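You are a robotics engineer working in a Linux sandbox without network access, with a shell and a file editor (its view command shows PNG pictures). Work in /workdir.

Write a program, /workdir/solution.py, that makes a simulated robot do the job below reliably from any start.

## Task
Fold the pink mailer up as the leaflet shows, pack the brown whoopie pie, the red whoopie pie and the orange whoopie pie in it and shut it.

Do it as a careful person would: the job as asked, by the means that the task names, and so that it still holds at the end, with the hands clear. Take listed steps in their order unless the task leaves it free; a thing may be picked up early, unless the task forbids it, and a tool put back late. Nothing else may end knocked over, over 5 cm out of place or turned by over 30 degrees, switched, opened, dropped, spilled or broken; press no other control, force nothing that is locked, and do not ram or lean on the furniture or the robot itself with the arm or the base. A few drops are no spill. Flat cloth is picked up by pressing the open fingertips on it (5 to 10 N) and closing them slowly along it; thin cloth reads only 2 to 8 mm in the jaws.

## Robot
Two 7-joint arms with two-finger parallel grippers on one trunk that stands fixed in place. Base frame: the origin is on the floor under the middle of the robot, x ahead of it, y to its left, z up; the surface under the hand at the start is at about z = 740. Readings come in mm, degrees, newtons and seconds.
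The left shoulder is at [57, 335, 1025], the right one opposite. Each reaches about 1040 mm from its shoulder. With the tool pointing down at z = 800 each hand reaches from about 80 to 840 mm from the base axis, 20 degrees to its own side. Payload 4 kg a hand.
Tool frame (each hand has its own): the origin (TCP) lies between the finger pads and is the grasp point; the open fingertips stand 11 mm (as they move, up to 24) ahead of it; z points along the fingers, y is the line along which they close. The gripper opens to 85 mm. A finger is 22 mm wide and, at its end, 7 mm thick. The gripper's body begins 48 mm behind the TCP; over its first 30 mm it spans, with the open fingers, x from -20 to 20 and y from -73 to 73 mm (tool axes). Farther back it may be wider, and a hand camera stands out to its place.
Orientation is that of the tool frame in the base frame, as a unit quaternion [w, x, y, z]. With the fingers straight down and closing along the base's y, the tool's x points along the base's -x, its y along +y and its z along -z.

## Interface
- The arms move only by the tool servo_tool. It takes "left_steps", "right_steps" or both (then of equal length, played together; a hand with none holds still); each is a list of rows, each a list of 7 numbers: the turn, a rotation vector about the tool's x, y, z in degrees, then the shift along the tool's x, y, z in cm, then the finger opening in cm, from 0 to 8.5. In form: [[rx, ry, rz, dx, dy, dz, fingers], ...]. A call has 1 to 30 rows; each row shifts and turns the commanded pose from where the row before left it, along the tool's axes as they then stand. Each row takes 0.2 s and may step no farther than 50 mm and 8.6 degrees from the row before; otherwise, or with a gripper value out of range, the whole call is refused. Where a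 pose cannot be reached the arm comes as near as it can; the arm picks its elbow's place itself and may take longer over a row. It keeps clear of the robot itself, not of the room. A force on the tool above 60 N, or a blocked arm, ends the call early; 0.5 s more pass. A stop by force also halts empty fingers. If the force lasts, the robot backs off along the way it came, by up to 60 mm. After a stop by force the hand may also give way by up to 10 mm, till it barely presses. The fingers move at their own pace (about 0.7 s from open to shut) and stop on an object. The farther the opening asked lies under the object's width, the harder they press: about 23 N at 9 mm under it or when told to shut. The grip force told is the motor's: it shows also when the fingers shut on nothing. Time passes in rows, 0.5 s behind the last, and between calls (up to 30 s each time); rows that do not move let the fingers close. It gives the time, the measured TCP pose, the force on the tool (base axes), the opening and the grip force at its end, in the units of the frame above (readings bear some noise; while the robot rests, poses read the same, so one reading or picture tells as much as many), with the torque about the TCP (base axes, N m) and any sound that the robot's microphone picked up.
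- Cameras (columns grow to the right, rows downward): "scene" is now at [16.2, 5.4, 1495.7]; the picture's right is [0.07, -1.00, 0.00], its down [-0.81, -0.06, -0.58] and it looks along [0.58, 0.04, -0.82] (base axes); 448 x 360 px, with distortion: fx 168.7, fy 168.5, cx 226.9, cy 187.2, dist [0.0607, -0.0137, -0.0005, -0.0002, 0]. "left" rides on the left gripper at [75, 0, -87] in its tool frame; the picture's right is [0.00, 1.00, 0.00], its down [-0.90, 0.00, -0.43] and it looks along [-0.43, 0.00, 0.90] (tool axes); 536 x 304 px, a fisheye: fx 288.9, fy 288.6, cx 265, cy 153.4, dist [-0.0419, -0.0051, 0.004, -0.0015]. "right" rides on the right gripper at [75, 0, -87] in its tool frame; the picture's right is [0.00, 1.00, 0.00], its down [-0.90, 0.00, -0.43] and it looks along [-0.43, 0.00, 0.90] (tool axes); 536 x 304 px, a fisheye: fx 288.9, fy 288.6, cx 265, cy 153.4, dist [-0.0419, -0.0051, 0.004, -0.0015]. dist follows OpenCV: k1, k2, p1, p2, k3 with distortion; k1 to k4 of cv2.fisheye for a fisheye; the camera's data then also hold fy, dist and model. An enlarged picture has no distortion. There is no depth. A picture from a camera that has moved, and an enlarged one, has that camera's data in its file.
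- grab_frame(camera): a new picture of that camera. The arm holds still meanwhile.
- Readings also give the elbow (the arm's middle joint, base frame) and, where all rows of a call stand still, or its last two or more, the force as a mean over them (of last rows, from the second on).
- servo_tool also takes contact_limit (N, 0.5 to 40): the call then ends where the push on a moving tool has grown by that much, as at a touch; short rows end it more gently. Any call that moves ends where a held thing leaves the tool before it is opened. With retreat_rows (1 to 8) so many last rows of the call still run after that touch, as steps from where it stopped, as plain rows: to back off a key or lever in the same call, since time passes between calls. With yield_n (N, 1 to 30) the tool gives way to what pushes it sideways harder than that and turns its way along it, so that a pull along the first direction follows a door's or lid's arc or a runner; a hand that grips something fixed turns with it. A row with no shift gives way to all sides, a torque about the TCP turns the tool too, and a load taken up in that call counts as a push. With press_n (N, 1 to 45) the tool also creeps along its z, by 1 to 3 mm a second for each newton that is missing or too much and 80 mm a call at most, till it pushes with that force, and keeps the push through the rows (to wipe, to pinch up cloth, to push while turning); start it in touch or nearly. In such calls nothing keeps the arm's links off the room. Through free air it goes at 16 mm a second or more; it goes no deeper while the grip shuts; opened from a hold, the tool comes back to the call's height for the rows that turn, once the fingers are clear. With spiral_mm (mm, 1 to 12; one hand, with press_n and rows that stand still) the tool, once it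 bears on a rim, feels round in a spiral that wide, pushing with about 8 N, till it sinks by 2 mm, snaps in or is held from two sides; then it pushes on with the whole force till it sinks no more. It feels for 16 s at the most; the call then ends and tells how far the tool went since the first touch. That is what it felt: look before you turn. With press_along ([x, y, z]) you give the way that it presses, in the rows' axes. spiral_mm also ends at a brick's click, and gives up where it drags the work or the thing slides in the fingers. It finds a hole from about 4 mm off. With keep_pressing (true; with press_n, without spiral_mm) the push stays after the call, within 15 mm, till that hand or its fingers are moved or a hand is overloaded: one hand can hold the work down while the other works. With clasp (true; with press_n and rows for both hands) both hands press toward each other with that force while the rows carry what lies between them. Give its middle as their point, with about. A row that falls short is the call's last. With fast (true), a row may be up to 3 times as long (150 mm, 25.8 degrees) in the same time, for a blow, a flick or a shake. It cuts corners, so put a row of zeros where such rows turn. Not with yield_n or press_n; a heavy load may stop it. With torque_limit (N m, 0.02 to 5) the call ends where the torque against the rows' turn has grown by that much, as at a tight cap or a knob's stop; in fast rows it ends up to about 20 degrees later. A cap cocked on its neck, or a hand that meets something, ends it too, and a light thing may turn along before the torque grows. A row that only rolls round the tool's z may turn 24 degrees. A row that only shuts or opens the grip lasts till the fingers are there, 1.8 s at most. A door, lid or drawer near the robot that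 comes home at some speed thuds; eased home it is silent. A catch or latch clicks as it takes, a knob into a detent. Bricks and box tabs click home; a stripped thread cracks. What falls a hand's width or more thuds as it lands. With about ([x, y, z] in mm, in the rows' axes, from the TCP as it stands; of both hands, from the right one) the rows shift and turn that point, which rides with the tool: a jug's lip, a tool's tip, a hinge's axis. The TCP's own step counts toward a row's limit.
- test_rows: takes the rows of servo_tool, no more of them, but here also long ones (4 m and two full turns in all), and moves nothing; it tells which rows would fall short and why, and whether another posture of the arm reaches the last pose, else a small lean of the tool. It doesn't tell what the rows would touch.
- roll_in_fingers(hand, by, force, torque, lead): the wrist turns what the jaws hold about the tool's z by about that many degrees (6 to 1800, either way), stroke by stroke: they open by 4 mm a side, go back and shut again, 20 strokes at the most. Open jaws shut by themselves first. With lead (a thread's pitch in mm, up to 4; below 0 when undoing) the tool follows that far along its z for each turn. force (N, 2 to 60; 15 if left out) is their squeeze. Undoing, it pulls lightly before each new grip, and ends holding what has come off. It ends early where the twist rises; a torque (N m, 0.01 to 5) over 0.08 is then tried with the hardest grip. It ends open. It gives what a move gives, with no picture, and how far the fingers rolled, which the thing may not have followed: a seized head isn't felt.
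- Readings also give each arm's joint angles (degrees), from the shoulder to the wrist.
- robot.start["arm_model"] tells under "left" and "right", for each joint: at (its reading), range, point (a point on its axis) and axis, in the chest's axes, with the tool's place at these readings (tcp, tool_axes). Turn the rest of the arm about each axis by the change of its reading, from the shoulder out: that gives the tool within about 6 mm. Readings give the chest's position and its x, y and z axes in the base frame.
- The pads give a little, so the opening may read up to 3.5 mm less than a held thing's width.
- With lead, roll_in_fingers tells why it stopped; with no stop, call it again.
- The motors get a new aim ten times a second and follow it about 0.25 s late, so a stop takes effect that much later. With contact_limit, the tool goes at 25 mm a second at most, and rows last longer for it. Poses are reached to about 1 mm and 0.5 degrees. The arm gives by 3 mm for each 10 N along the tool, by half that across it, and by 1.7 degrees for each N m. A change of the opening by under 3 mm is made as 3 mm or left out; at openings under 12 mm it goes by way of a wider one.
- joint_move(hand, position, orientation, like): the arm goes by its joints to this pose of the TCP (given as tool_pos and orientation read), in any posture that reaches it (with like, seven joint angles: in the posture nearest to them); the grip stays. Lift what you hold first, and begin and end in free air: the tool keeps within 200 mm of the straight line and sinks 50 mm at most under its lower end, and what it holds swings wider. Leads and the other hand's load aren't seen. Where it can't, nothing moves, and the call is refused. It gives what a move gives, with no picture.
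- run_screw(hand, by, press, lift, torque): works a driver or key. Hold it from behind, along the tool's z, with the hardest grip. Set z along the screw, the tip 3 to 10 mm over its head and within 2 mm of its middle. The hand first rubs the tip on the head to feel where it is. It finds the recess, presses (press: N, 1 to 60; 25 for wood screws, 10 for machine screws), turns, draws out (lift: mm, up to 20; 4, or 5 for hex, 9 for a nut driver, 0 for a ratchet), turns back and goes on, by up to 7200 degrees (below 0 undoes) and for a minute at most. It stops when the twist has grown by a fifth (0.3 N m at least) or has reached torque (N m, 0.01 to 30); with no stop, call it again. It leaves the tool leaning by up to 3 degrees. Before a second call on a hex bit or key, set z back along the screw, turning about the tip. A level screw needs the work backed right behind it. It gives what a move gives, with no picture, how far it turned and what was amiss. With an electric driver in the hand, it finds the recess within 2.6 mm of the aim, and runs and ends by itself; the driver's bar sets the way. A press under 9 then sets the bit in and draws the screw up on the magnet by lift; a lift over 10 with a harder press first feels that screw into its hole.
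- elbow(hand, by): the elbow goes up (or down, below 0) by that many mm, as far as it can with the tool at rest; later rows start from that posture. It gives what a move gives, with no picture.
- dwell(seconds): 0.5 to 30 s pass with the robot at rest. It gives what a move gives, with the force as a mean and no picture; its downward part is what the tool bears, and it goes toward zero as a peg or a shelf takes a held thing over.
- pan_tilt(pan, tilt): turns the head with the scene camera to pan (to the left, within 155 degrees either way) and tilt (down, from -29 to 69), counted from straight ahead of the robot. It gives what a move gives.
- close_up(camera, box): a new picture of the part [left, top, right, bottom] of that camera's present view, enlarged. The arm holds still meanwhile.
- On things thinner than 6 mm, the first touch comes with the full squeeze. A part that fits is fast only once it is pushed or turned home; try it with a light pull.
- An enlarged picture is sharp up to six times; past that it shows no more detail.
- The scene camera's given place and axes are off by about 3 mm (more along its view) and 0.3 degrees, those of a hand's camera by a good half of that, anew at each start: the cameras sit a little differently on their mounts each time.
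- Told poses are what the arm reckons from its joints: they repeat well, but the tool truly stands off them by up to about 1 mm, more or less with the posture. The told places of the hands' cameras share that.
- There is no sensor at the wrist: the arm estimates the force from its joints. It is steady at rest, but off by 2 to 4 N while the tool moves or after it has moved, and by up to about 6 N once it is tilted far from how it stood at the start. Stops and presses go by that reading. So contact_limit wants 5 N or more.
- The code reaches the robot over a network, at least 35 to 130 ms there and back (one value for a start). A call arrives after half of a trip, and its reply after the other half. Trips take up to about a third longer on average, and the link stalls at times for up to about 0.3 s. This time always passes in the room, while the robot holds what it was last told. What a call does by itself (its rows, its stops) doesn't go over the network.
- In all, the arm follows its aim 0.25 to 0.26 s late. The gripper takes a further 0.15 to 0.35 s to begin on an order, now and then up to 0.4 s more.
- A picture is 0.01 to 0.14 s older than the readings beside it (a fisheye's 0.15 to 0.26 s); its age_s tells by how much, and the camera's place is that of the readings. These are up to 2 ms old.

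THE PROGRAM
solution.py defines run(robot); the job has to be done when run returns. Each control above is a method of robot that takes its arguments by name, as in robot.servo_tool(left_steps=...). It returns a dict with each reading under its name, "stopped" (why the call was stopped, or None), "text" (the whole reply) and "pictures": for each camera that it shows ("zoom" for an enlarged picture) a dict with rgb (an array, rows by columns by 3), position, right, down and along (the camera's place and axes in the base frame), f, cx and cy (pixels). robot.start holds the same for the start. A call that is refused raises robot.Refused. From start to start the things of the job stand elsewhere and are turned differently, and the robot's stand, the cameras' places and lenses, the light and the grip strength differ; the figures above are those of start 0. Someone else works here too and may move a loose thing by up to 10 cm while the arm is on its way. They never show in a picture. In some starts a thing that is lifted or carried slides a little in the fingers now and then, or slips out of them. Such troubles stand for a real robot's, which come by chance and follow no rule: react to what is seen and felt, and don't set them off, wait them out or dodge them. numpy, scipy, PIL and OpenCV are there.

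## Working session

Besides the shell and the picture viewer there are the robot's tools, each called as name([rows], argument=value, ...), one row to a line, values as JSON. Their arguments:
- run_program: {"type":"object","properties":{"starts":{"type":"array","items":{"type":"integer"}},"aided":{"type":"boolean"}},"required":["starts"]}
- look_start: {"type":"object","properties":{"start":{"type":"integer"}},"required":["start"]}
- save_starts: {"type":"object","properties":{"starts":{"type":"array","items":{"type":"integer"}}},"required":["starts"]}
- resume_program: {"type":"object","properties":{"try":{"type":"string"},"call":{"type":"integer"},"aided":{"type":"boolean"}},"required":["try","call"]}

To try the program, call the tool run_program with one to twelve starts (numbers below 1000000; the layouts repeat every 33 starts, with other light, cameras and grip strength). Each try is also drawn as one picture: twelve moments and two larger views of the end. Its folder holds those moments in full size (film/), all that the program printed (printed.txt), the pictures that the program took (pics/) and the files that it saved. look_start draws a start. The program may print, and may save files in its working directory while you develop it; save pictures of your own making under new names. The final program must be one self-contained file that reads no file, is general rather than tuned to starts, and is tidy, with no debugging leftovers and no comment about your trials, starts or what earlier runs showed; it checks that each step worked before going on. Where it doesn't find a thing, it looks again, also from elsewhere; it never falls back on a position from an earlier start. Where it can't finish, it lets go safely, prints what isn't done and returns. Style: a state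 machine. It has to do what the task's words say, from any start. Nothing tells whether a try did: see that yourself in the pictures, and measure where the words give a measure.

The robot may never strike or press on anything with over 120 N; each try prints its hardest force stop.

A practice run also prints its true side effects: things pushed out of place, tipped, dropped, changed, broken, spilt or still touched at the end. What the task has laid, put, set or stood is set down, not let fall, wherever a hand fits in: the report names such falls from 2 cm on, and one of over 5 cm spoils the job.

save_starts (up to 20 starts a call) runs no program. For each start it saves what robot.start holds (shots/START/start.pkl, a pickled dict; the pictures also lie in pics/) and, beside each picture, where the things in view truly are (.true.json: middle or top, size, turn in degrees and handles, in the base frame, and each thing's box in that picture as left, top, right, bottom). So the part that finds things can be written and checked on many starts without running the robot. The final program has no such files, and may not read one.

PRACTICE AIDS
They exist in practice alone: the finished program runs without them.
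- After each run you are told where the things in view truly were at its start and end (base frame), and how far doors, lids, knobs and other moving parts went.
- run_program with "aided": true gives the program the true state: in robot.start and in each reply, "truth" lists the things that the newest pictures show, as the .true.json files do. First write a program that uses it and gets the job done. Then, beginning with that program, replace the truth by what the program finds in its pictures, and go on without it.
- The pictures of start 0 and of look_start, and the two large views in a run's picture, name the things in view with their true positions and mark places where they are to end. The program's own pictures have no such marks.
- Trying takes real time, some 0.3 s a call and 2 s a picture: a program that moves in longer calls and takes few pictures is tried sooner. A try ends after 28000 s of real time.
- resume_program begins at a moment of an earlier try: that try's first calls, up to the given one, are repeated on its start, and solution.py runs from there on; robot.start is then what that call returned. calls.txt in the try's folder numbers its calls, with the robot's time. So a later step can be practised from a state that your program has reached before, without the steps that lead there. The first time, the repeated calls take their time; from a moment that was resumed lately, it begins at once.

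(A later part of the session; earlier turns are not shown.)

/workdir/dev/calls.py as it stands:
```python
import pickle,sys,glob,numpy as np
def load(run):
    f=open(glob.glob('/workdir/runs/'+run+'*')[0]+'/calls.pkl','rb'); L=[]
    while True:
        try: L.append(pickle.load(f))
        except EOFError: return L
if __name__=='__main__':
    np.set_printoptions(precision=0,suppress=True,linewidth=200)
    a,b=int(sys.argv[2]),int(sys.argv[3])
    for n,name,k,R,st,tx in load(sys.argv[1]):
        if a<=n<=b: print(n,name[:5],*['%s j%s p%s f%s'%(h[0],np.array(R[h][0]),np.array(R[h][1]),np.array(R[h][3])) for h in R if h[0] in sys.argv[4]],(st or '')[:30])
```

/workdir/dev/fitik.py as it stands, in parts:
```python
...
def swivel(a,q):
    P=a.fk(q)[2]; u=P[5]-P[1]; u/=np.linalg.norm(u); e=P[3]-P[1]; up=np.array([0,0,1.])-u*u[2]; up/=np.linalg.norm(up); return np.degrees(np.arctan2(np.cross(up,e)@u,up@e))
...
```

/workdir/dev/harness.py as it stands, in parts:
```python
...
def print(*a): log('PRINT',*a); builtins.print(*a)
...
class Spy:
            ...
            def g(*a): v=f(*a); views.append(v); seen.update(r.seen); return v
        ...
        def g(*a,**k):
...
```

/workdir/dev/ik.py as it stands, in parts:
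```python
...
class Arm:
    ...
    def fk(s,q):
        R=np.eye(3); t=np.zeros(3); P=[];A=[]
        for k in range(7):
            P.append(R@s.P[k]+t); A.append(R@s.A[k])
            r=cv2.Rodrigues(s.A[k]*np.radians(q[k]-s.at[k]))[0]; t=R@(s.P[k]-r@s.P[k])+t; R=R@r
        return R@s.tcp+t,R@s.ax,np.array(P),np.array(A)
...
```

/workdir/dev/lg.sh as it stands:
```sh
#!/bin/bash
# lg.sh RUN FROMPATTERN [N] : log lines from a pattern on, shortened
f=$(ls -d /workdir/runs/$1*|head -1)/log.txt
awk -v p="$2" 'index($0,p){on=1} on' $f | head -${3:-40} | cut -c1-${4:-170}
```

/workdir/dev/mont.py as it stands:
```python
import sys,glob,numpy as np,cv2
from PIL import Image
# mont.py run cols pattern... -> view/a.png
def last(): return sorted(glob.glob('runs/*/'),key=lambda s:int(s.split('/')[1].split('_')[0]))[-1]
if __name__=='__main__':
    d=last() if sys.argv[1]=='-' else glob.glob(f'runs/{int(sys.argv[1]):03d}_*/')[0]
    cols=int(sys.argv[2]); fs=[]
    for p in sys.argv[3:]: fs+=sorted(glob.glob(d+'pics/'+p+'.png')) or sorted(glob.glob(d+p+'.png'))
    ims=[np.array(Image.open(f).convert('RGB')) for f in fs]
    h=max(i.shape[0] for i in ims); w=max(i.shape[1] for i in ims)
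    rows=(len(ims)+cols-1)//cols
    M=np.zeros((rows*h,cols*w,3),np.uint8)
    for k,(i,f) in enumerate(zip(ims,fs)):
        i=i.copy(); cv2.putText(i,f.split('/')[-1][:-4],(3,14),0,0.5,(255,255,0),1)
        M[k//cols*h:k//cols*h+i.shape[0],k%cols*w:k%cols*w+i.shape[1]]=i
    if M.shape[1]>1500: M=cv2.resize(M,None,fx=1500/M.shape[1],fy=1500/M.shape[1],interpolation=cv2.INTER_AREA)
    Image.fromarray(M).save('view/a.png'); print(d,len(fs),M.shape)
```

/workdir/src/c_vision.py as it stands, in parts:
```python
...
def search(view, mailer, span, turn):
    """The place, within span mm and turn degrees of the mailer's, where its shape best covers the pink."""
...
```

resume_program(try="063_start35", call=264, aided=true)

```text
start 35: the program ran to its end; ended at 493 s after 3 calls; force stops 0; side effects: pie box is still touched; pie box right roll is still touched; pie box right inner is still touched; picture: runs/064_start35/film.png
truly, at the start (base frame, mm): pink mailer middle [618.0, -220.0, 742.0], turned -162.0 degrees; brown whoopie pie middle [562.0, 164.0, 766.0], turned -124.0 degrees; pink mailer inside top [619.0, -224.0, 743.0], turned -162.0 degrees; red whoopie pie middle [533.0, 85.0, 766.0], turned -110.0 degrees; orange whoopie pie middle [505.0, 6.0, 766.0], turned -96.0 degrees; pink mailer right wall top middle [461.0, -270.0, 742.0], turned to -0.0 degrees (shut 90.0, open 0.0); pink mailer right inner wall middle [431.0, -280.0, 742.0], turned to -0.0 degrees (shut 90.0, open 0.0); pink mailer right outer wall middle [491.0, -260.0, 742.0], turned to 0.0 degrees (shut 90.0, open 0.0); pink mailer right back ear middle [525.0, -333.0, 742.0], turned to -0.0 degrees (shut 90.0, open 0.0); pink mailer right front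 ear middle [477.0, -182.0, 742.0], turned to -0.0 degrees (shut 90.0, open 0.0); serving board middle [533.0, 85.0, 745.0], turned -110.0 degrees; pink mailer right lid wing middle [558.0, -407.0, 742.0], turned to -0.0 degrees (shut 90.0, open 0.0); pink mailer back wall middle [642.0, -297.0, 742.0], turned to -0.0 degrees (shut 90.0, open 0.0); pink mailer front wall middle [593.0, -144.0, 742.0], turned to -0.0 degrees (shut 90.0, open 0.0); pink mailer lid middle [666.0, -372.0, 742.0], turned to -0.0 degrees (shut 90.0, open 0.0); pink mailer tuck flap middle [689.0, -444.0, 741.0], turned to 0.0 degrees (shut 90.0, open 0.0)
truly, at the end (base frame, mm): pink mailer middle [508.0, -324.0, 741.0], turned -91.0 degrees; brown whoopie pie middle [562.0, 164.0, 766.0], turned -124.0 degrees; pink mailer inside top [512.0, -324.0, 743.0], turned -91.0 degrees; red whoopie pie middle [533.0, 85.0, 766.0], turned -110.0 degrees; orange whoopie pie middle [505.0, 6.0, 766.0], turned -96.0 degrees; pink mailer right inner wall middle [505.0, -463.0, 827.0], turned to 1.4 degrees (shut 90.0, open 0.0); pink mailer right wall top middle [505.0, -452.0, 798.0], turned to -0.0 degrees (shut 90.0, open 0.0); pink mailer right outer wall middle [506.0, -439.0, 768.0], turned to 67.0 degrees (shut 90.0, open 0.0); pink mailer back wall middle [560.0, -325.0, 771.0], turned to 88.6 degrees (shut 90.0, open 0.0); pink mailer left inner wall middle [509.0, -228.0, 772.0], turned to 94.9 degrees (shut 90.0, open 0.0); pink mailer front wall middle [456.0, -323.0, 770.0], turned to 88.7 degrees (shut 90.0, open 0.0); pink mailer left outer wall middle [510.0, -221.0, 771.0], turned to 89.5 degrees (shut 90.0, open 0.0); pink mailer right back ear middle [536.0, -426.0, 770.0],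 turned to 87.0 degrees (shut 90.0, open 0.0); pink mailer left back ear middle [539.0, -225.0, 770.0], turned to 89.4 degrees (shut 90.0, open 0.0); pink mailer right front ear middle [476.0, -425.0, 770.0], turned to 87.4 degrees (shut 90.0, open 0.0); pink mailer left wall top middle [510.0, -224.0, 800.0], turned to 84.4 degrees (shut 90.0, open 0.0)
truly, parts that move: pink mailer right wall top turns from 90 (shut) to 0 (open) degrees: -0 at the start, -0 to 9.4 on the way, -0 at the end; pink mailer right inner wall turns from 90 (shut) to 0 (open) degrees: -0 at the start, -0 to 8.4 on the way, 1.4 at the end; pink mailer right outer wall turns from 90 (shut) to 0 (open) degrees: 0 at the start, 0 to 67 on the way, 67 at the end; pink mailer right back ear turns from 90 (shut) to 0 (open) degrees: -0 at the start, -71.9 to 145.7 on the way, 87 at the end; pink mailer right front ear turns from 90 (shut) to 0 (open) degrees: -0 at the start, -67.7 to 148.7 on the way, 87.4 at the end; pink mailer right lid wing turns from 90 (shut) to 0 (open) degrees: -0 at the start, -0 to 1.9 on the way, 1.1 at the end; pink mailer back wall turns from 90 (shut) to 0 (open) degrees: -0 at the start, -0.3 to 159 on the way, 88.6 at the end; pink mailer front wall turns from 90 (shut) to 0 (open) degrees: -0 at the start, -2.7 to 157.7 on the way, 88.7 at the end
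```

```bash
cd /workdir; ls runs/064_start35/pics | grep png | tail -4; python3 dev/mont.py - 2 '*zoom' '*right' 2>&1 | tail -2
```

```text
308_zoom.png
309_right.png
310_left.png
runs/064_start35/ 2 (358, 1072, 3)
```

View /workdir/view/a.png

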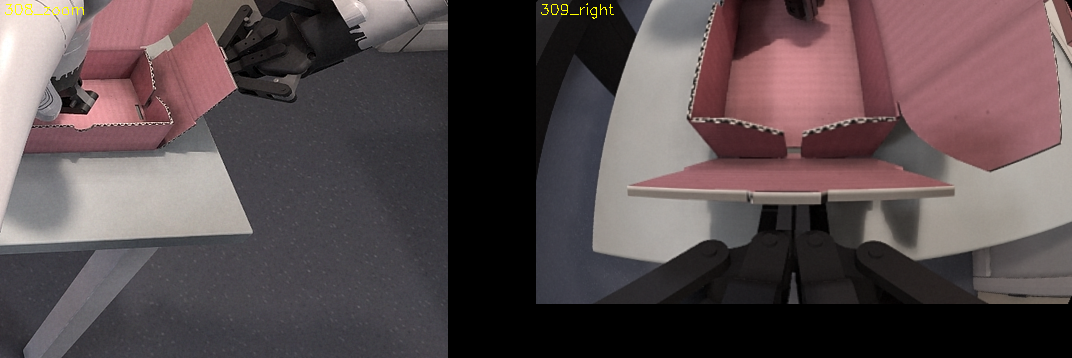

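```bash
cd /workdir; python3 - <<'EOF'
import sys; sys.path.insert(0,'/workdir/dev')
import calls
for run,ns in (('063_start35',(264,301)),('063_start40',(194,271))):
  for n,name,k,R,st,tx in calls.load(run):
    if n in ns: print(n,st)
EOF
python3 dev/calls.py 063_start35 263 273 lr | cut -c1-260; python3 dev/calls.py 063_start40 268 273 lr | cut -c1-260
```

```text
264 stopped in row 20 (right hand): the force on the tool changed by as much as was asked; the commanded pose now lies on the row's line, as far along as the tool got
301 stopped in row 21 (right hand): the force on the tool changed by as much as was asked; the commanded pose now lies on the row's line, as far along as the tool got
194 stopped in row 20 (left hand): the force on the tool changed by as much as was asked; the commanded pose now lies on the row's line, as far along as the tool got
271 stopped in row 1 (right hand): the force on the tool passed its limit at 60 N (the readings are from after the stop); the commanded pose is now the measured one
264 servo l j[  72.   76.   62.   44.  -64.   66. -172.] p[ 513. -292.  768.] f[-3.  6. 24.] r j[-63.  68. -47.  77.   4.  70. 116.] p[ 506. -478.  810.] f[-3. -2.  4.] stopped in row 20 (right hand)
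265 servo l j[  74.   71.   62.   50.  -62.   68. -169.] p[ 498. -277.  815.] f[ 0. -0. -3.] r j[-63.  68. -47.  77.   4.  70. 116.] p[ 507. -478.  809.] f[-2.  0.  2.] 
266 servo l j[  74.   71.   62.   50.  -62.   68. -169.] p[ 498. -276.  815.] f[ 0.  0. -3.] r j[-64.  66. -48.  68.   4.  82. 117.] p[ 505. -528.  859.] f[-0.  1.  2.] 
267 servo l j[  72.   65.   64.   42.  -57.   78. -174.] p[ 498. -277.  912.] f[ 0.  1. -1.] r j[-64.  66. -48.  68.   4.  82. 117.] p[ 505. -528.  859.] f[-0.  1.  2.] 
268 servo l j[ 37.  -0.  51. 112.  -0.  68.  97.] p[ 353.  398. 1020.] f[ 0. -1.  0.] r j[-64.  66. -48.  68.   4.  82. 117.] p[ 505. -528.  859.] f[-1.  1.  2.] 
269 servo l j[ 35.  -0.  53. 111.   0.  69. 108.] p[ 349.  420. 1024.] f[ 0. -1. -0.] r j[-64.  66. -48.  68.   4.  82. 117.] p[ 505. -528.  859.] f[-1.  1.  2.] 
270 servo l j[ 35.  -0.  53. 111.   0.  69. 108.] p[ 349.  420. 1024.] f[-0. -0. -0.] r j[-64.  62. -49.  67.   2.  86. 115.] p[ 506. -528.  906.] f[-2.  0.  2.] 
271 servo l j[ 35.  -0.  53. 111.   0.  69. 108.] p[ 349.  420. 1024.] f[ 0. -1.  0.] r j[-71.   4. -56. 108.   4.  69. 103.] p[ 349. -421. 1025.] f[ 0.  0. -1.] 
272 joint l j[-66.   4. -52. 108.   4.  69. 103.] p[ 350.  421. 1024.] f[-0. -0. -2.] r j[-71.   5. -56. 108.   4.  70. 103.] p[ 350. -421. 1025.] f[-0. -0. -0.] 
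273 joint l j[-66.   4. -52. 108.   4.  69. 103.] p[ 350.  420. 1024.] f[-0.  0. -1.] r j[-71.   5. -56. 108.   4.  69. 103.] p[ 350. -420. 1024.] f[-0. -0. -0.] 
268 servo l j[ 31.  50. -31.  76.  40.  57. 108.] p[507. -83. 848.] f[-8. 12. 24.] r j[  13.   39.    6.  117.  -48.   17. -103.] p[ 508. -214.  768.] f[-4. -4. 24.] 
269 servo l j[ 32.  51. -31.  77.  41.  56. 107.] p[507. -87. 838.] f[-6. 10. 28.] r j[  13.   39.    6.  117.  -48.   17. -103.] p[ 508. -214.  768.] f[-4. -3. 26.] 
270 servo l j[ 31.  49. -32.  76.  40.  58. 108.] p[507. -84. 856.] f[ 1.  2. -9.] r j[  13.   38.    7.  117.  -48.   18. -104.] p[ 508. -214.  771.] f[-5. -4. 26.] 
271 servo l j[ 30.  48. -32.  76.  39.  57. 109.] p[506. -89. 863.] f[-2. -1.  1.] r j[  13.   39.    7.  117.  -48.   18. -104.] p[ 508. -215.  769.] f[-1. -2.  2.] stopped in row 1 (right hand):
272 servo l j[ 30.  48. -32.  76.  39.  57. 109.] p[506. -88. 862.] f[-1. -0.  0.] r j[  19.   29.   17.  117.  -40.   28. -112.] p[ 495. -227.  836.] f[ 0. -1. -1.] 
273 servo l j[ 30.  45. -34.  73.  37.  63. 112.] p[506. -88. 913.] f[-1.  1.  0.] r j[  19.   29.   17.  117.  -40.   28. -112.] p[ 495. -227.  836.] f[-0. -1. -1.] 
```

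```bash
cd /workdir; dev/lg.sh 063_start46 "== bring the box" 80 210 | sed -E 's/ (Lt|Rt|Li|Ri) [0-9]+\/[0-9]+//g' | grep -v packed_pies; echo; dev/lg.sh 063_start43 "== bring the box" 70 210| sed -E 's/ (Lt|Rt|Li|Ri) [0-9]+\/[0-9]+//g'
```

```text
333 t627 == bring the box near the pies
   340 t637 look 535 -127 -91.9 mv 1 err 1.8 0.5 -0.7
   346 t647 look 535 -127 -91.8 mv 0 err 1.8 0.3 -0.6
346 t647 == pack the brown pie
   373 t671 home_in_on_pie ['brown']  
PRINT Could not pack the brown pie: the brown pie does not keep its place
   381 t693 withdraw []  
381 t693 == pack the brown pie
   384 t693 look 535 -127 -91.8 mv 0 err 1.9 0.2 -0.6
   401 home_in_on_pie brown [897.9 137.1 783.3] err [-2.1  2.1 -2.2]
   call 403 servo_tool ['stopped in row 2 (left hand): the held thing left the tool; the commanded pose is now the measured one']
   call 404 servo_tool ['stopped in row 6 (left hand): the held thing left the tool; the commanded pose is now the measured one']
PRINT Could not pack the brown pie: the pie is not in the fingers
   412 t738 withdraw []  
412 t738 == pack the brown pie
   415 t738 look 535 -127 -91.8 mv 0 err 2.0 0.2 -0.6
   426 home_in_on_pie brown [892.5 130.1 783. ] err [-1.5  2.1 -2.5]
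   440 t781 look 536 -126 -92.3 mv 2 err 0.7 0.8 -0.6
440 t781 == pack the red pie
   447 home_in_on_pie red [816.7 162.1 784.6] err [-2.3  2.1 -0.9]
   461 t810 look 536 -126 -92.3 mv 0 err 0.5 0.6 -0.6
461 t810 == pack the orange pie
   468 home_in_on_pie orange [736.8 186.8 783.6] err [-2.2  1.8 -1.9]
   479 t834 look 536 -126 -92.4 mv 0 err 0.5 0.8 -0.7
479 t834 == turn the left wing in
   488 t846 look 536 -127 -92.3 mv 1 err 1.2 0.3 -0.6 lid -22/-21
   499 t872 look 537 -127 -92.5 mv 1 err 1.6 0.1 -0.2 Lw 91/93
499 t872 == turn the right wing in
   508 t883 look 532 -127 -92.9 mv 6 err 0.8 1.0 -0.6 lid -22/-21
   519 t909 look 532 -128 -92.9 mv 1 err 1.0 0.4 -0.6 Rw 93/93
519 t909 == crease the flap
   522 t909 look 532 -128 -92.7 mv 1 err 1.0 0.0 -0.5 lid -23/-22
   533 t935 look 534 -127 -91.5 mv 5 err 2.7 2.0 0.8 lid -20/-21 flap 66/67
533 t935 == lower the lid
   call 535 servo_tool ["left hand out of reach, approached as far as the arm can: row 6 (row 6: the arm would meet the robot's body; short by 5.0 mm and 6.0 degrees)"]
PRINT Could not lower the lid: a pose is out of reach
   call 536 servo_tool ["left hand out of reach, approached as far as the arm can: row 5 (row 5: the arm would meet the robot's body; short by 10.0 mm and 0.0 degrees)"]
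   543 t968 withdraw []  
543 t968 == lower the lid
   546 t968 look 531 -127 -92.5 mv 5 err 1.3 0.0 -0.2 lid -23/-21 flap 66/67
   call 553 servo_tool ['left hand out of reach, approached as far as the arm can: row 26 (row 26: joint 1, 7 at its end (1 is at the shoulder); short by 3.0 mm and 3.0 degrees)']
PRINT Could not lower the lid: a pose is out of reach
   call 557 servo_tool ['left hand out of reach, approached as far as the arm can: row 1 (row 1: joint 1, 7 at its end (1 is at the shoulder); short by 22.0 mm and 3.0 degrees)']
   561 t1013 withdraw []  
561 t1013 == lower the lid
   564 t1013 look 531 -127 -92.5 mv 0 err 1.5 -0.0 -0.2 lid -22/-21 flap 66/67
   call 572 servo_tool ["left hand out of reach, approached as far as the arm can: row 5 (row 5: the arm would meet the robot's body; short by 4.0 mm and 5.0 degrees)"]
PRINT Could not lower the lid: a pose is out of reach
   call 573 servo_tool ["left hand out of reach, approached as far as the arm can: row 5 (row 5: the arm would meet the robot's body; short by 10.0 mm and 0.0 degrees)"]
   call 575 servo_tool ["left hand out of reach, approached as far as the arm can: row 1 (row 1: the arm would meet the robot's body; short by 39.0 mm and 0.0 degrees)"]
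   579 t1052 withdraw []  
579 t1052 == lower the lid
   582 t1052 look 537 -123 -96.3 mv 17 err 1.8 0.6 -0.6 lid -22/-21 flap 66/67
   601 t1097 look 533 -124 -99.3 mv 12 err -0.9 0.5 -0.1 lid 50/48 flap 67/67
601 t1097 == tuck the flap in
   610 t1114 look 533 -124 -99.5 mv 1 err -1.2 0.3 -0.3 lid 69/68 flap 103/104
610 t1114 == press the lid shut
   618 t1135 look 534 -124 -99.4 mv 2 err 1.3 0.5 -0.2 lid 92/? flap 89/?
PRINT The mailer is folded up, packed and shut.

290 t528 == bring the box near the pies
   297 t537 look 510 -295 -92.4 mv 1 err 0.7 -1.1 -0.7
   302 t554 push_left [65]  
   307 t557 look 517 -233 -94.6 mv 11 err 1.4 -1.5 -0.6
307 t557 == pack the brown pie
   316 home_in_on_pie brown [481.6  44.5 784.2] err [-0.4 -0.5 -1.3]
   call 317 servo_tool ['stopped in row 6 (left hand): the held thing left the tool; the commanded pose is now the measured one']
   call 318 servo_tool ['stopped in row 2 (left hand): the held thing left the tool; the commanded pose is now the measured one']
   call 319 servo_tool ['stopped in row 5 (left hand): the held thing left the tool; the commanded pose is now the measured one']
PRINT Could not pack the brown pie: the pie is not in the fingers
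   327 t590 withdraw []  
327 t590 == pack the brown pie
   330 t590 look 517 -232 -94.6 mv 0 err 1.4 -1.5 -0.6
   332 packed_pies [] truth []
   341 home_in_on_pie brown [482.9  36.1 784.3] err [ 0.9  0.1 -1.2]
   349 packed_pies [array([-27.7,  19.8])] truth [array([-29.1,  19.3])]
   355 t630 look 517 -233 -94.6 mv 0 err 1.2 -1.5 -0.6
355 t630 == pack the red pie
   362 home_in_on_pie red [561.1  72.5 784. ] err [ 0.1 -0.5 -1.5]
   370 packed_pies [array([28.2, 23.4]), array([-58.3,  26.4])] truth [array([-59.3,  19.1]), array([27.9, 21.1])]
   376 t657 look 518 -232 -94.5 mv 1 err 1.8 -1.3 -0.5
376 t657 == pack the orange pie
   call 378 servo_tool ['left hand out of reach, approached as far as the arm can: row 2 (row 2: joint 7 at its end (1 is at the shoulder); short by 4.0 mm and 0.0 degrees)']
   378 t665 home_in_on_pie ['orange']  
PRINT Could not pack the orange pie: a pose is out of reach
   386 t681 withdraw []  
386 t681 == pack the orange pie
   389 t681 look 517 -232 -94.6 mv 1 err 1.5 -1.5 -0.6
   391 packed_pies [array([56.7, 18.6]), array([-56.9,  21.5])] truth [array([-59.2,  18.8]), array([56.3, 18.1])]
   396 t700 home_in_on_pie ['orange']  
PRINT Could not pack the orange pie: the orange pie is not to be seen
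   call 397 servo_tool ['left hand out of reach, approached as far as the arm can: row 1 (row 1: joint 7 at its end (1 is at the shoulder); short by 5.0 mm and 0.0 degrees)']
   404 t718 withdraw []  
404 t718 == pack the orange pie
   407 t718 look 517 -232 -94.6 mv 0 err 1.4 -1.4 -0.6
   409 packed_pies [array([56.4, 21.6]), array([-58.1,  23.4])] truth [array([-59.2,  18.9]), array([56.3, 18.2])]
   418 home_in_on_pie orange [640.5 100.  784.2] err [-0.5 -0.  -1.3]
   426 packed_pies [array([56.7, 18.6]), array([-0.4, -7.1]), array([-57.8,  20.4])] truth [array([-59.2,  18.9]), array([56.3, 18.2]), array([ 0.1, -7.4])]
   429 t752 look 518 -233 -94.5 mv 1 err 1.8 -1.6 -0.5
429 t752 == turn the left wing in
   438 t763 look 517 -233 -94.5 mv 0 err 1.4 -1.6 -0.5 lid -22/-21
   449 t790 look 518 -233 -94.9 mv 1 err 1.0 -1.8 -0.3 Lw 94/95
449 t790 == turn the right wing in
   458 t799 look 518 -233 -94.9 mv 0 err 1.0 -1.7 -0.3 lid -23/-22 Lo 84/90
   469 t824 look 518 -234 -94.8 mv 1 err 1.3 -1.7 -0.3 Lo 83/90 Rw 91/91
469 t824 == crease the flap
   472 t824 look 518 -234 -94.8 mv 0 err 1.4 -1.7 -0.3 lid -24/-22 Lo 83/90
   483 t849 look 519 -234 -94.4 mv 2 err 1.3 -2.2 -0.4 lid -21/-21 flap 66/67 Lo 83/90
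483 t849 == lower the lid
   496 t882 look 520 -234 -96.6 mv 7 err 1.0 -1.3 -0.3 lid 47/48 flap 67/67
496 t882 == tuck the flap in
   call 497 servo_tool ['left hand out of reach, approached as far as the arm can: row 5 (row 5: the arm would meet the other arm; short by 22.0 mm and 1.0 degrees)']
PRINT Could not tuck the flap in: a pose is out of reach
   505 t911 withdraw []  
505 t911 == tuck the flap in
   508 t911 look 520 -234 -96.7 mv 1 err 1.4 -1.2 -0.4 lid 48/48 flap 64/67
   517 t930 look 522 -235 -97.1 mv 3 err 0.5 -1.6 -0.2 lid 70/70 flap 107/103
517 t930 == press the lid shut
   525 t951 look 523 -228 -97.2 mv 7 err 1.4 5.1 -0.3 lid 88/? flap 89/? Ro 84/90
PRINT The mailer is folded up, packed and shut.
```

```bash
cd /workdir; python3 - <<'EOF'
import sys,re; sys.path.insert(0,'/workdir/dev')
import calls,ik,numpy as np
from fitik import swivel
np.set_printoptions(precision=0,suppress=True,linewidth=200)
A=ik.Arm('left')
for run,ns in (('063_start43',[307,309,311,317,318,319,320,342,343,344,345,352,356,362,366,372,377,378,390,393,394,396,397,410,417,420]),('063_start46',[402,403,404,405,427,428,504,533,535,536,550,552,553,571,572,588,590,591])):
  for n,name,k,R,st,tx in calls.load(run):
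    if n in ns:
        q=np.array(R['left'][0]); P=A.fk(q)[2]; g=re.search(r'left_grip_force: (\S+)',tx)
        print(n,name[:5],q,'p',np.array(R['left'][1]),'sw %.0f'%swivel(A,q),'elb',P[3],'wr',P[5],g and g.group(1),(st or '')[:20])
  print()
EOF
```

```text
309 servo [ 15.   1.  33. 110.  -0.  69. 109.] p [ 350.  420. 1024.] sw 1 elb [  69.  334. 1445.] wr [ 350.  422. 1333.] 19.5 
311 servo [ 44.  30.   8.  99.   5.  41. 139.] p [481.  45. 886.] sw 4 elb [ 217.  184. 1387.] wr [ 415.   43. 1188.] 0.1 
317 servo [ 44.  41.   8. 105.   5.  25. 137.] p [478.  44. 777.] sw 5 elb [ 263.  138. 1340.] wr [ 412.   44. 1080.] 2.3 stopped in row 6 (le
318 servo [ 44.  40.   8. 104.   5.  26. 137.] p [478.  44. 790.] sw 4 elb [ 258.  144. 1347.] wr [ 413.   44. 1092.] 1.2 stopped in row 2 (le
319 servo [ 48.  39.   8.  97.   6.  36. 132.] p [474.  -3. 825.] sw 4 elb [ 239.  136. 1352.] wr [ 409.   -4. 1128.] 0.0 stopped in row 5 (le
320 servo [ 49.  32.   6.  95.   7.  45. 131.] p [460.  -4. 892.] sw 3 elb [ 209.  166. 1382.] wr [ 394.   -5. 1194.] 0.0 
342 servo [  6.  58. -57. 102.  74.  57.  83.] p [479.  36. 778.] sw -47 elb [ 414.  300. 1251.] wr [ 414.   36. 1080.] 3.3 
343 servo [  6.  57. -58. 102.  73.  58.  84.] p [479.  36. 788.] sw -47 elb [ 410.  302. 1257.] wr [ 414.   35. 1091.] 2.9 
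344 servo [ 36.  72. -56.  46.  65.  77. 109.] p [ 534. -206.  813.] sw -54 elb [ 385.  100. 1161.] wr [ 469. -200. 1115.] 3.5 
345 servo [ 36.  75. -56.  47.  67.  74. 107.] p [ 534. -205.  773.] sw -54 elb [ 392.   98. 1140.] wr [ 468. -200. 1076.] 3.3 
352 servo [ 41.  70. -57.  40.  63.  82. 109.] p [ 508. -232.  858.] sw -54 elb [ 360.   77. 1176.] wr [ 443. -226. 1161.] 14.0 
356 servo [ -3.  53. -65.  87.  62.  68. 107.] p [560.  71. 886.] sw -50 elb [ 393.  355. 1281.] wr [ 495.   72. 1189.] 0.0 
366 servo [ 46.  80. -55.  27.  65.  79. 115.] p [ 530. -262.  775.] sw -55 elb [ 351.   37. 1104.] wr [ 464. -256. 1077.] 3.0 
372 servo [ 44.  79. -56.  30.  66.  78. 114.] p [ 536. -249.  777.] sw -56 elb [ 362.   50. 1110.] wr [ 473. -243. 1080.] 19.0 
377 servo [-18.  85. -92.  20.  95.  52. 176.] p [980. 473. 882.] sw -92 elb [ 455.  469. 1069.] wr [ 767.  459. 1106.] 0.0 
378 servo [-18.  85. -92.  20.  95.  52. 176.] p [980. 474. 883.] sw -92 elb [ 455.  470. 1069.] wr [ 767.  460. 1106.] 0.1 
390 servo [ 41.  70. -57.  39.  63.  82. 110.] p [ 510. -230.  857.] sw -54 elb [ 362.   77. 1174.] wr [ 448. -225. 1160.] 19.8 
393 servo [-89.  24. -94. 109.  24.  74.  77.] p [ 347.  419. 1022.] sw -33 elb [  52.  492. 1413.] wr [ 347.  420. 1332.] 19.6 
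397 servo [-18.  85. -92.  21.  96.  52. 175.] p [980. 475. 882.] sw -92 elb [ 453.  474. 1068.] wr [ 765.  461. 1104.] 0.1 
410 servo [ 43.  67. -58.  34.  62.  88. 114.] p [ 505. -232.  914.] sw -55 elb [ 347.   73. 1195.] wr [ 443. -226. 1217.] 19.6 
417 servo [ -4.  68. -61.  79.  73.  63. 111.] p [637.  99. 774.] sw -55 elb [ 446.  363. 1190.] wr [ 573.   99. 1077.] 0.1 
420 servo [ -4.  66. -61.  79.  71.  64. 112.] p [636. 100. 788.] sw -54 elb [ 442.  365. 1198.] wr [ 571.   99. 1091.] 1.9 

402 servo [  7.  83. -59.  24.  72.  61. 148.] p [888. 136. 774.] sw -60 elb [ 475.  285. 1079.] wr [ 752.  137. 1052.] 2.3 
403 servo [  8.  83. -59.  23.  71.  62. 149.] p [888. 136. 787.] sw -60 elb [ 474.  282. 1084.] wr [ 752.  137. 1065.] 3.2 stopped in row 2 (le
404 servo [  2.  73. -56.  44.  71.  61. 136.] p [834. 126. 826.] sw -54 elb [ 461.  323. 1152.] wr [ 703.  128. 1106.] 0.0 stopped in row 6 (le
405 servo [  0.  66. -57.  51.  68.  64. 134.] p [805. 127. 887.] sw -52 elb [ 441.  338. 1203.] wr [ 674.  129. 1168.] 0.1 
427 servo [  8.  84. -58.  22.  71.  63. 149.] p [884. 131. 774.] sw -60 elb [ 474.  277. 1077.] wr [ 752.  131. 1055.] 1.8 
428 servo [  7.  82. -58.  25.  71.  62. 147.] p [884. 132. 785.] sw -59 elb [ 474.  287. 1089.] wr [ 747.  134. 1063.] 2.0 
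504 servo [-19.  72. -64. 106.  36.  12.  50.] p [488. -50. 822.] sw -59 elb [ 434.  468. 1159.] wr [ 484.  195. 1011.] 21.8 stopped in row 5 (le
535 servo [ 93.  49.  42. 114.  20.  -1.  82.] p [ 416. -115.  812.] sw 29 elb [  48.   11. 1299.] wr [ 231.  -51. 1051.] 0.1 
536 servo [ 94.  48.  42. 114.  20.  -1.  82.] p [ 415. -116.  813.] sw 29 elb [  47.   12. 1300.] wr [ 230.  -51. 1053.] 0.1 
550 servo [159. -68. 120. 110.  12.   9.  73.] p [482. -50. 831.] sw -54 elb [ 427.  455. 1189.] wr [ 478.  195. 1019.] 21.1 
552 servo [159. -69. 120. 110.  13.   8.  74.] p [483. -50. 821.] sw -55 elb [ 431.  457. 1178.] wr [ 479.  197. 1008.] 21.4 
553 servo [175. -60. 112. 121. -62. -37. 176.] p [445. -80. 834.] sw -54 elb [ 421.  346. 1241.] wr [ 351.   87. 1076.] 0.0 
571 servo [ 64.  38.  14. 119.  -6. -11. 105.] p [428. -98. 824.] sw 8 elb [ 176.   99. 1357.] wr [ 285.   18. 1073.] 0.1 
572 servo [ 94.  48.  41. 114.  -8.  -2. 112.] p [ 414. -114.  814.] sw 29 elb [  48.   14. 1302.] wr [ 229.  -47. 1052.] 0.0 
588 servo [-18.  69. -58. 102.   0.  16.  88.] p [493. -43. 822.] sw -53 elb [ 431.  455. 1180.] wr [ 505.  202. 1009.] 17.3 
590 servo [ 94.  50.  40. 115. -56.  -6. 171.] p [ 415. -108.  808.] sw 28 elb [  44.    7. 1294.] wr [ 216.  -48. 1037.] 0.0 
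591 servo [ 84.  52.  32. 112. -48. -11. 165.] p [ 452. -113.  780.] sw 24 elb [  99.   -4. 1278.] wr [ 253.  -51. 1008.] 0.1 
```

```bash
cd /workdir; cat > dev/gap.py <<'EOF'
import numpy as np
def links(P,p,R):
    return np.vstack([np.linspace(P[1],P[3],8)[2:],np.linspace(P[3],P[5],8)[1:],np.linspace(P[5],p-150*R[:,2],4)[1:]])
def armgap(a,b): return np.linalg.norm(a[:,None]-b[None],axis=-1).min()
def bodygap(a): return np.hypot(a[:,0],a[:,1]).min()
if __name__=='__main__':
    import sys; sys.path.insert(0,'/workdir/dev')
    import calls,ik
    A={h:ik.Arm(h) for h in('left','right')}
    for run in sys.argv[1:]:
        out=[]
        for n,name,k,R,st,tx in calls.load(run):
            L={}
            for h in A: p,Rm,P,_=A[h].fk(np.array(R[h][0])); L[h]=links(P,p,Rm)
            out.append((n,round(armgap(L['left'],L['right'])),round(bodygap(L['left'])),round(bodygap(L['right']))))
        print(run,'arm',[o[:2] for o in sorted(out,key=lambda o:o[1])[:6]],'body',[(o[0],o[2]) for o in sorted(out,key=lambda o:o[2])[:5]])
EOF
python3 dev/gap.py 063_start43 063_start46 063_start35 062_start2 062_start5; ls runs/063_start43/pics | sed -n '/^3[5-9]/p' | grep zoom.png | head; grep -n "close_up" runs/063_start43/calls.txt | awk -F: '{print $2}' | awk '$1>305 && $1<420' | tr '\n' ';'
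```

```text
063_start43 arm [(497, 74), (498, 76), (499, 82), (500, 82), (510, 123), (511, 123)] body [(489, 77), (490, 77), (491, 77), (492, 77), (485, 84)]
063_start46 arm [(604, 135), (603, 138), (602, 148), (192, 152), (193, 152), (321, 152)] body [(590, 44), (573, 46), (574, 46), (575, 46), (576, 46)]
063_start35 arm [(226, 153), (225, 154), (227, 160), (239, 161), (131, 163), (228, 163)] body [(265, 156), (266, 156), (118, 160), (106, 161), (110, 161)]
062_start2 arm [(65, 170), (99, 209), (85, 218), (92, 222), (80, 223), (98, 226)] body [(80, 161), (100, 162), (101, 162), (105, 162), (106, 162)]
062_start5 arm [(204, 150), (205, 150), (253, 152), (254, 153), (23, 155), (29, 159)] body [(404, 49), (408, 54), (409, 54), (410, 54), (411, 54)]
368_zoom.png
376_zoom.png
395_zoom.png
310 558.8 s close_up;328 590.5 s close_up;335 602.2 s close_up;353 630.5 s close_up;374 657.2 s close_up;387 681.3 s close_up;394 695.2 s close_up;405 718.2 s close_up;412 730.1 s close_up;
```

```bash
cd /workdir && wc -l src/*.py && cat src/a_head.py src/b_model.py
```

```text
   60 src/a_head.py
  160 src/b_model.py
  241 src/c_vision.py
  106 src/d_table.py
   75 src/d_z_pies.py
  196 src/e_arms.py
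   28 src/f_eyes.py
  539 src/g_work.py
  288 src/h_job.py
   75 src/i_states.py
 1768 total
"""Fold the pink mailer, pack the three whoopie pies in it and shut it.

The program is a state machine (see STATES). In most states one hand holds the mailer, the cameras
measure it, the other hand folds a part of it, and the cameras check what came of that.

Units are mm, degrees, newtons and seconds. The mailer's frame has its origin on the table under the
middle of the floor panel, X to its right, Y toward the lid and Z up.
"""
from collections import Counter, namedtuple
from contextlib import suppress

import cv2
import numpy as np
from scipy.spatial.transform import Rotation

LEFT, RIGHT = "left", "right"
HANDS = (LEFT, RIGHT)
SIDE = {LEFT: -1, RIGHT: 1}
OTHER = {LEFT: RIGHT, RIGHT: LEFT}
TABLE_HEIGHT = 740.0


class Trouble(Exception):
    """A step did not come out as it should. It may name an earlier state that can put this right."""

    def __init__(self, reason, back_to=None):
        super().__init__(reason)
        self.back_to = back_to


def vec(*values):
    return np.array(values, float)


def sin(degrees):
    return np.sin(np.radians(degrees))


def cos(degrees):
    return np.cos(np.radians(degrees))


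def unit(v):
    return v / (np.linalg.norm(v, axis=-1, keepdims=True) + 1e-12)


def wrap(degrees):
    return (degrees + 180) % 360 - 180


def rotation(vector):
    """Matrix of a rotation vector given in degrees."""
    return cv2.Rodrigues(np.radians(np.asarray(vector, float)))[0]


def turn_z(degrees):
    return rotation((0, 0, degrees))


EX, EY, EZ = np.eye(3)


# ---------------------------------------------------------------------------------------------------
# The mailer: flat panels joined by creases
# ---------------------------------------------------------------------------------------------------

HALF_CARD = 1.5


def arc_points(centre, radius, angles):
    return [(centre[0] + radius * cos(a), centre[1] + radius * sin(a)) for a in angles]


def die_line():
    """Each panel's parent and outline in the flat blank. The crease runs from the last point to the first."""
    flap = [(87.5, 209)] + arc_points((67.5, 240.7), 20, range(0, 91, 30))
    notch = arc_points((0, -109.5), 11, range(0, 181, 30))
    panels = {
        "floor": (None, [(-103.3, -51.5), (103.3, -51.5), (103.3, 51.5), (-103.3, 51.5)]),
        "front": ("floor", [(100, -51.5), (100, -109.5), *notch, (-100, -109.5), (-100, -51.5)]),
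        "back": ("floor", [(100, 51.5), (100, 109.7), (-100, 109.7), (-100, 51.5)]),
        "lid": ("back", [(92.5, 109.7), (92.5, 209), (-92.5, 209), (-92.5, 109.7)]),
        "flap": ("lid", flap + [(-x, y) for x, y in flap[::-1]]),
    }
    ear = [(100, 55), (147.5, 55), (147.5, 91.5), (121, 106.3), (100, 107.7)]
    for hand in HANDS:
        halves = {
            "outer": ("floor", [(103.3, -53), (161.3, -53), (161.3, 53), (103.3, 53)]),
            "top": (hand + " outer", [(161.3, -49), (168, -49), (168, 49), (161.3, 49)]),
            "inner": (hand + " top", [(168, -49), (224.7, -46), (224.7, -9), (227, -9), (227, 9), (224.7, 9),
                                      (224.7, 46), (168, 49)]),
            "front ear": ("front", [(x, -y) for x, y in ear]),
            "back ear": ("back", ear),
            "wing": ("lid", [(92, 112), (106, 116), (118, 124), (130, 137), (141, 156), (141, 185), (92, 203)]),
        }
        for name, (parent, outline) in halves.items():
            panels[hand + " " + name] = (parent, [(SIDE[hand] * x, y) for x, y in outline])
    return {name: (parent, np.array(outline, float)) for name, (parent, outline) in panels.items()}


class Pattern:
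    """The blank's panels, with points along their cut edges and creases."""

    CORNER = vec(-240, -120)
    SPACING = 6.0

    def __init__(self):
        panels = die_line()
        self.names = list(panels)
        self.parent = [parent and self.names.index(parent) for parent, _ in panels.values()]
        self.outline = [outline for _, outline in panels.values()]
        self.masks = np.zeros((len(panels), 400, 480), np.uint8)
        self.pivot, self.axis = [], []
        for mask, outline in zip(self.masks, self.outline):
            cv2.fillPoly(mask, [np.round((outline - self.CORNER) * 8).astype(np.int32)], 1, shift=3)
            axis = unit(vec(*(outline[0] - outline[-1]), 0))
            away = vec(*(outline.mean(0) - outline[0]), 0)
            self.pivot.append(vec(*outline[0], HALF_CARD))
            self.axis.append(axis * np.sign(np.cross(axis, away)[2]))
        rows = [row for k in range(len(panels)) for row in self.border(k)]
        self.panel, self.point, self.outward, self.creased = (np.array(column) for column in zip(*rows))
        self.along = np.cross(EZ, self.outward)

    def border(self, k):
        """Points round panel k, leaving out those on the creases of the panels that hang on it."""
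        outline = self.outline[k]
        sense = np.sign(cv2.contourArea(outline.astype(np.float32), oriented=True))
        children = [j for j, parent in enumerate(self.parent) if parent == k]
        for i, (a, b) in enumerate(zip(outline, np.roll(outline, -1, 0))):
            outward = sense * np.cross(unit(vec(*(b - a), 0)), EZ)
            creased = k > 0 and i == len(outline) - 1
            count = int(np.linalg.norm(b - a) / self.SPACING + 0.3)
            for share in (np.arange(count) + 0.5) / max(count, 1):
                point = vec(*(a + share * (b - a)), HALF_CARD)
                if not any(self.covers(j, point + reach * outward) for j in children for reach in (1, 3)):
                    yield k, point, outward, creased

    def covers(self, k, points):
        cell = np.clip(np.round(points[..., :2] - self.CORNER), 0, (479, 399)).astype(int)
        return self.masks[k][cell[..., 1], cell[..., 0]] > 0


PATTERN = Pattern()


def side_folds(hand, outer):
    """The three creases of a side as they stand while its outer wall goes through this angle."""
    stages = {"outer": (0, 16, 51, 62, 90), "top": (0, 9, 36, 50, 90), "inner": (0, 8, 2, 55, 90)}
    return {f"{hand} {part}": float(np.interp(outer, stages["outer"], angles)) for part, angles in stages.items()}


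class Mailer:
    """Where the mailer stands and how far each crease is folded."""

    def __init__(self, x, y, yaw, z, folds=None):
        self.x, self.y, self.yaw, self.z = x, y, yaw, z
        self.folds = dict.fromkeys(PATTERN.names[1:], 0.0) if folds is None else dict(folds)

    def moved(self, x, y, yaw):
        return Mailer(x, y, yaw, self.z, self.folds)

    def changed(self, steps):
        """A copy with steps added to x, y, yaw or folds."""
        copy = self.moved(self.x + steps.get("x", 0), self.y + steps.get("y", 0), self.yaw + steps.get("yaw", 0))
        for name in steps.keys() & copy.folds.keys():
            copy.folds[name] += steps[name]
        return copy

    def folded(self, crease, angle):
        """A copy with a crease at this angle. The rest of a side follows its outer wall."""
        copy = self.moved(self.x, self.y, self.yaw)
        copy.folds[crease] = angle
        if crease.endswith("outer"):
            copy.folds.update(side_folds(crease.split()[0], angle))
        return copy

    def shifted(self, x, y):
        """A copy moved along its own axes."""
        return self.moved(*self.world((x, y, 0))[:2], self.yaw)

    @property
    def origin(self):
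        return vec(self.x, self.y, self.z)

    @property
    def axes(self):
        return turn_z(self.yaw)

    def world(self, points):
        return self.origin + np.asarray(points, float) @ self.axes.T

    def local(self, points):
        return (np.asarray(points, float) - self.origin) @ self.axes

    def frames(self):
        """Rotations and shifts that take each panel from the flat blank to the base frame."""
        turns, shifts = [self.axes], [self.origin]
        for k, name in enumerate(PATTERN.names[1:], 1):
            fold, pivot, parent = rotation(PATTERN.axis[k] * self.folds[name]), PATTERN.pivot[k], PATTERN.parent[k]
            turns.append(turns[parent] @ fold)
            shifts.append(turns[parent] @ (pivot - fold @ pivot) + shifts[parent])
        return np.array(turns), np.array(shifts)

    def place(self, panels, points):
        """Base-frame places of points of the flat blank."""
        turns, shifts = self.frames()
        return np.einsum("nij,nj->ni", turns[panels], points) + shifts[panels]

    def first_hit(self, eye, targets, skip=None):
        """Distance from the eye to the first panel on the way through each target."""
        rays = unit(targets - eye)
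        nearest = np.full(len(rays), np.inf)
        for k, (turn, shift) in enumerate(zip(*self.frames())):
            start, ways = (eye - shift) @ turn, rays @ turn
            reach = (HALF_CARD - start[2]) / (ways[:, 2] + 1e-9)
            hit = (reach > 0) & PATTERN.covers(k, start + reach[:, None] * ways)
            if skip is not None:
                hit &= skip != k
            nearest = np.where(hit, np.minimum(nearest, reach), nearest)
        return nearest
```

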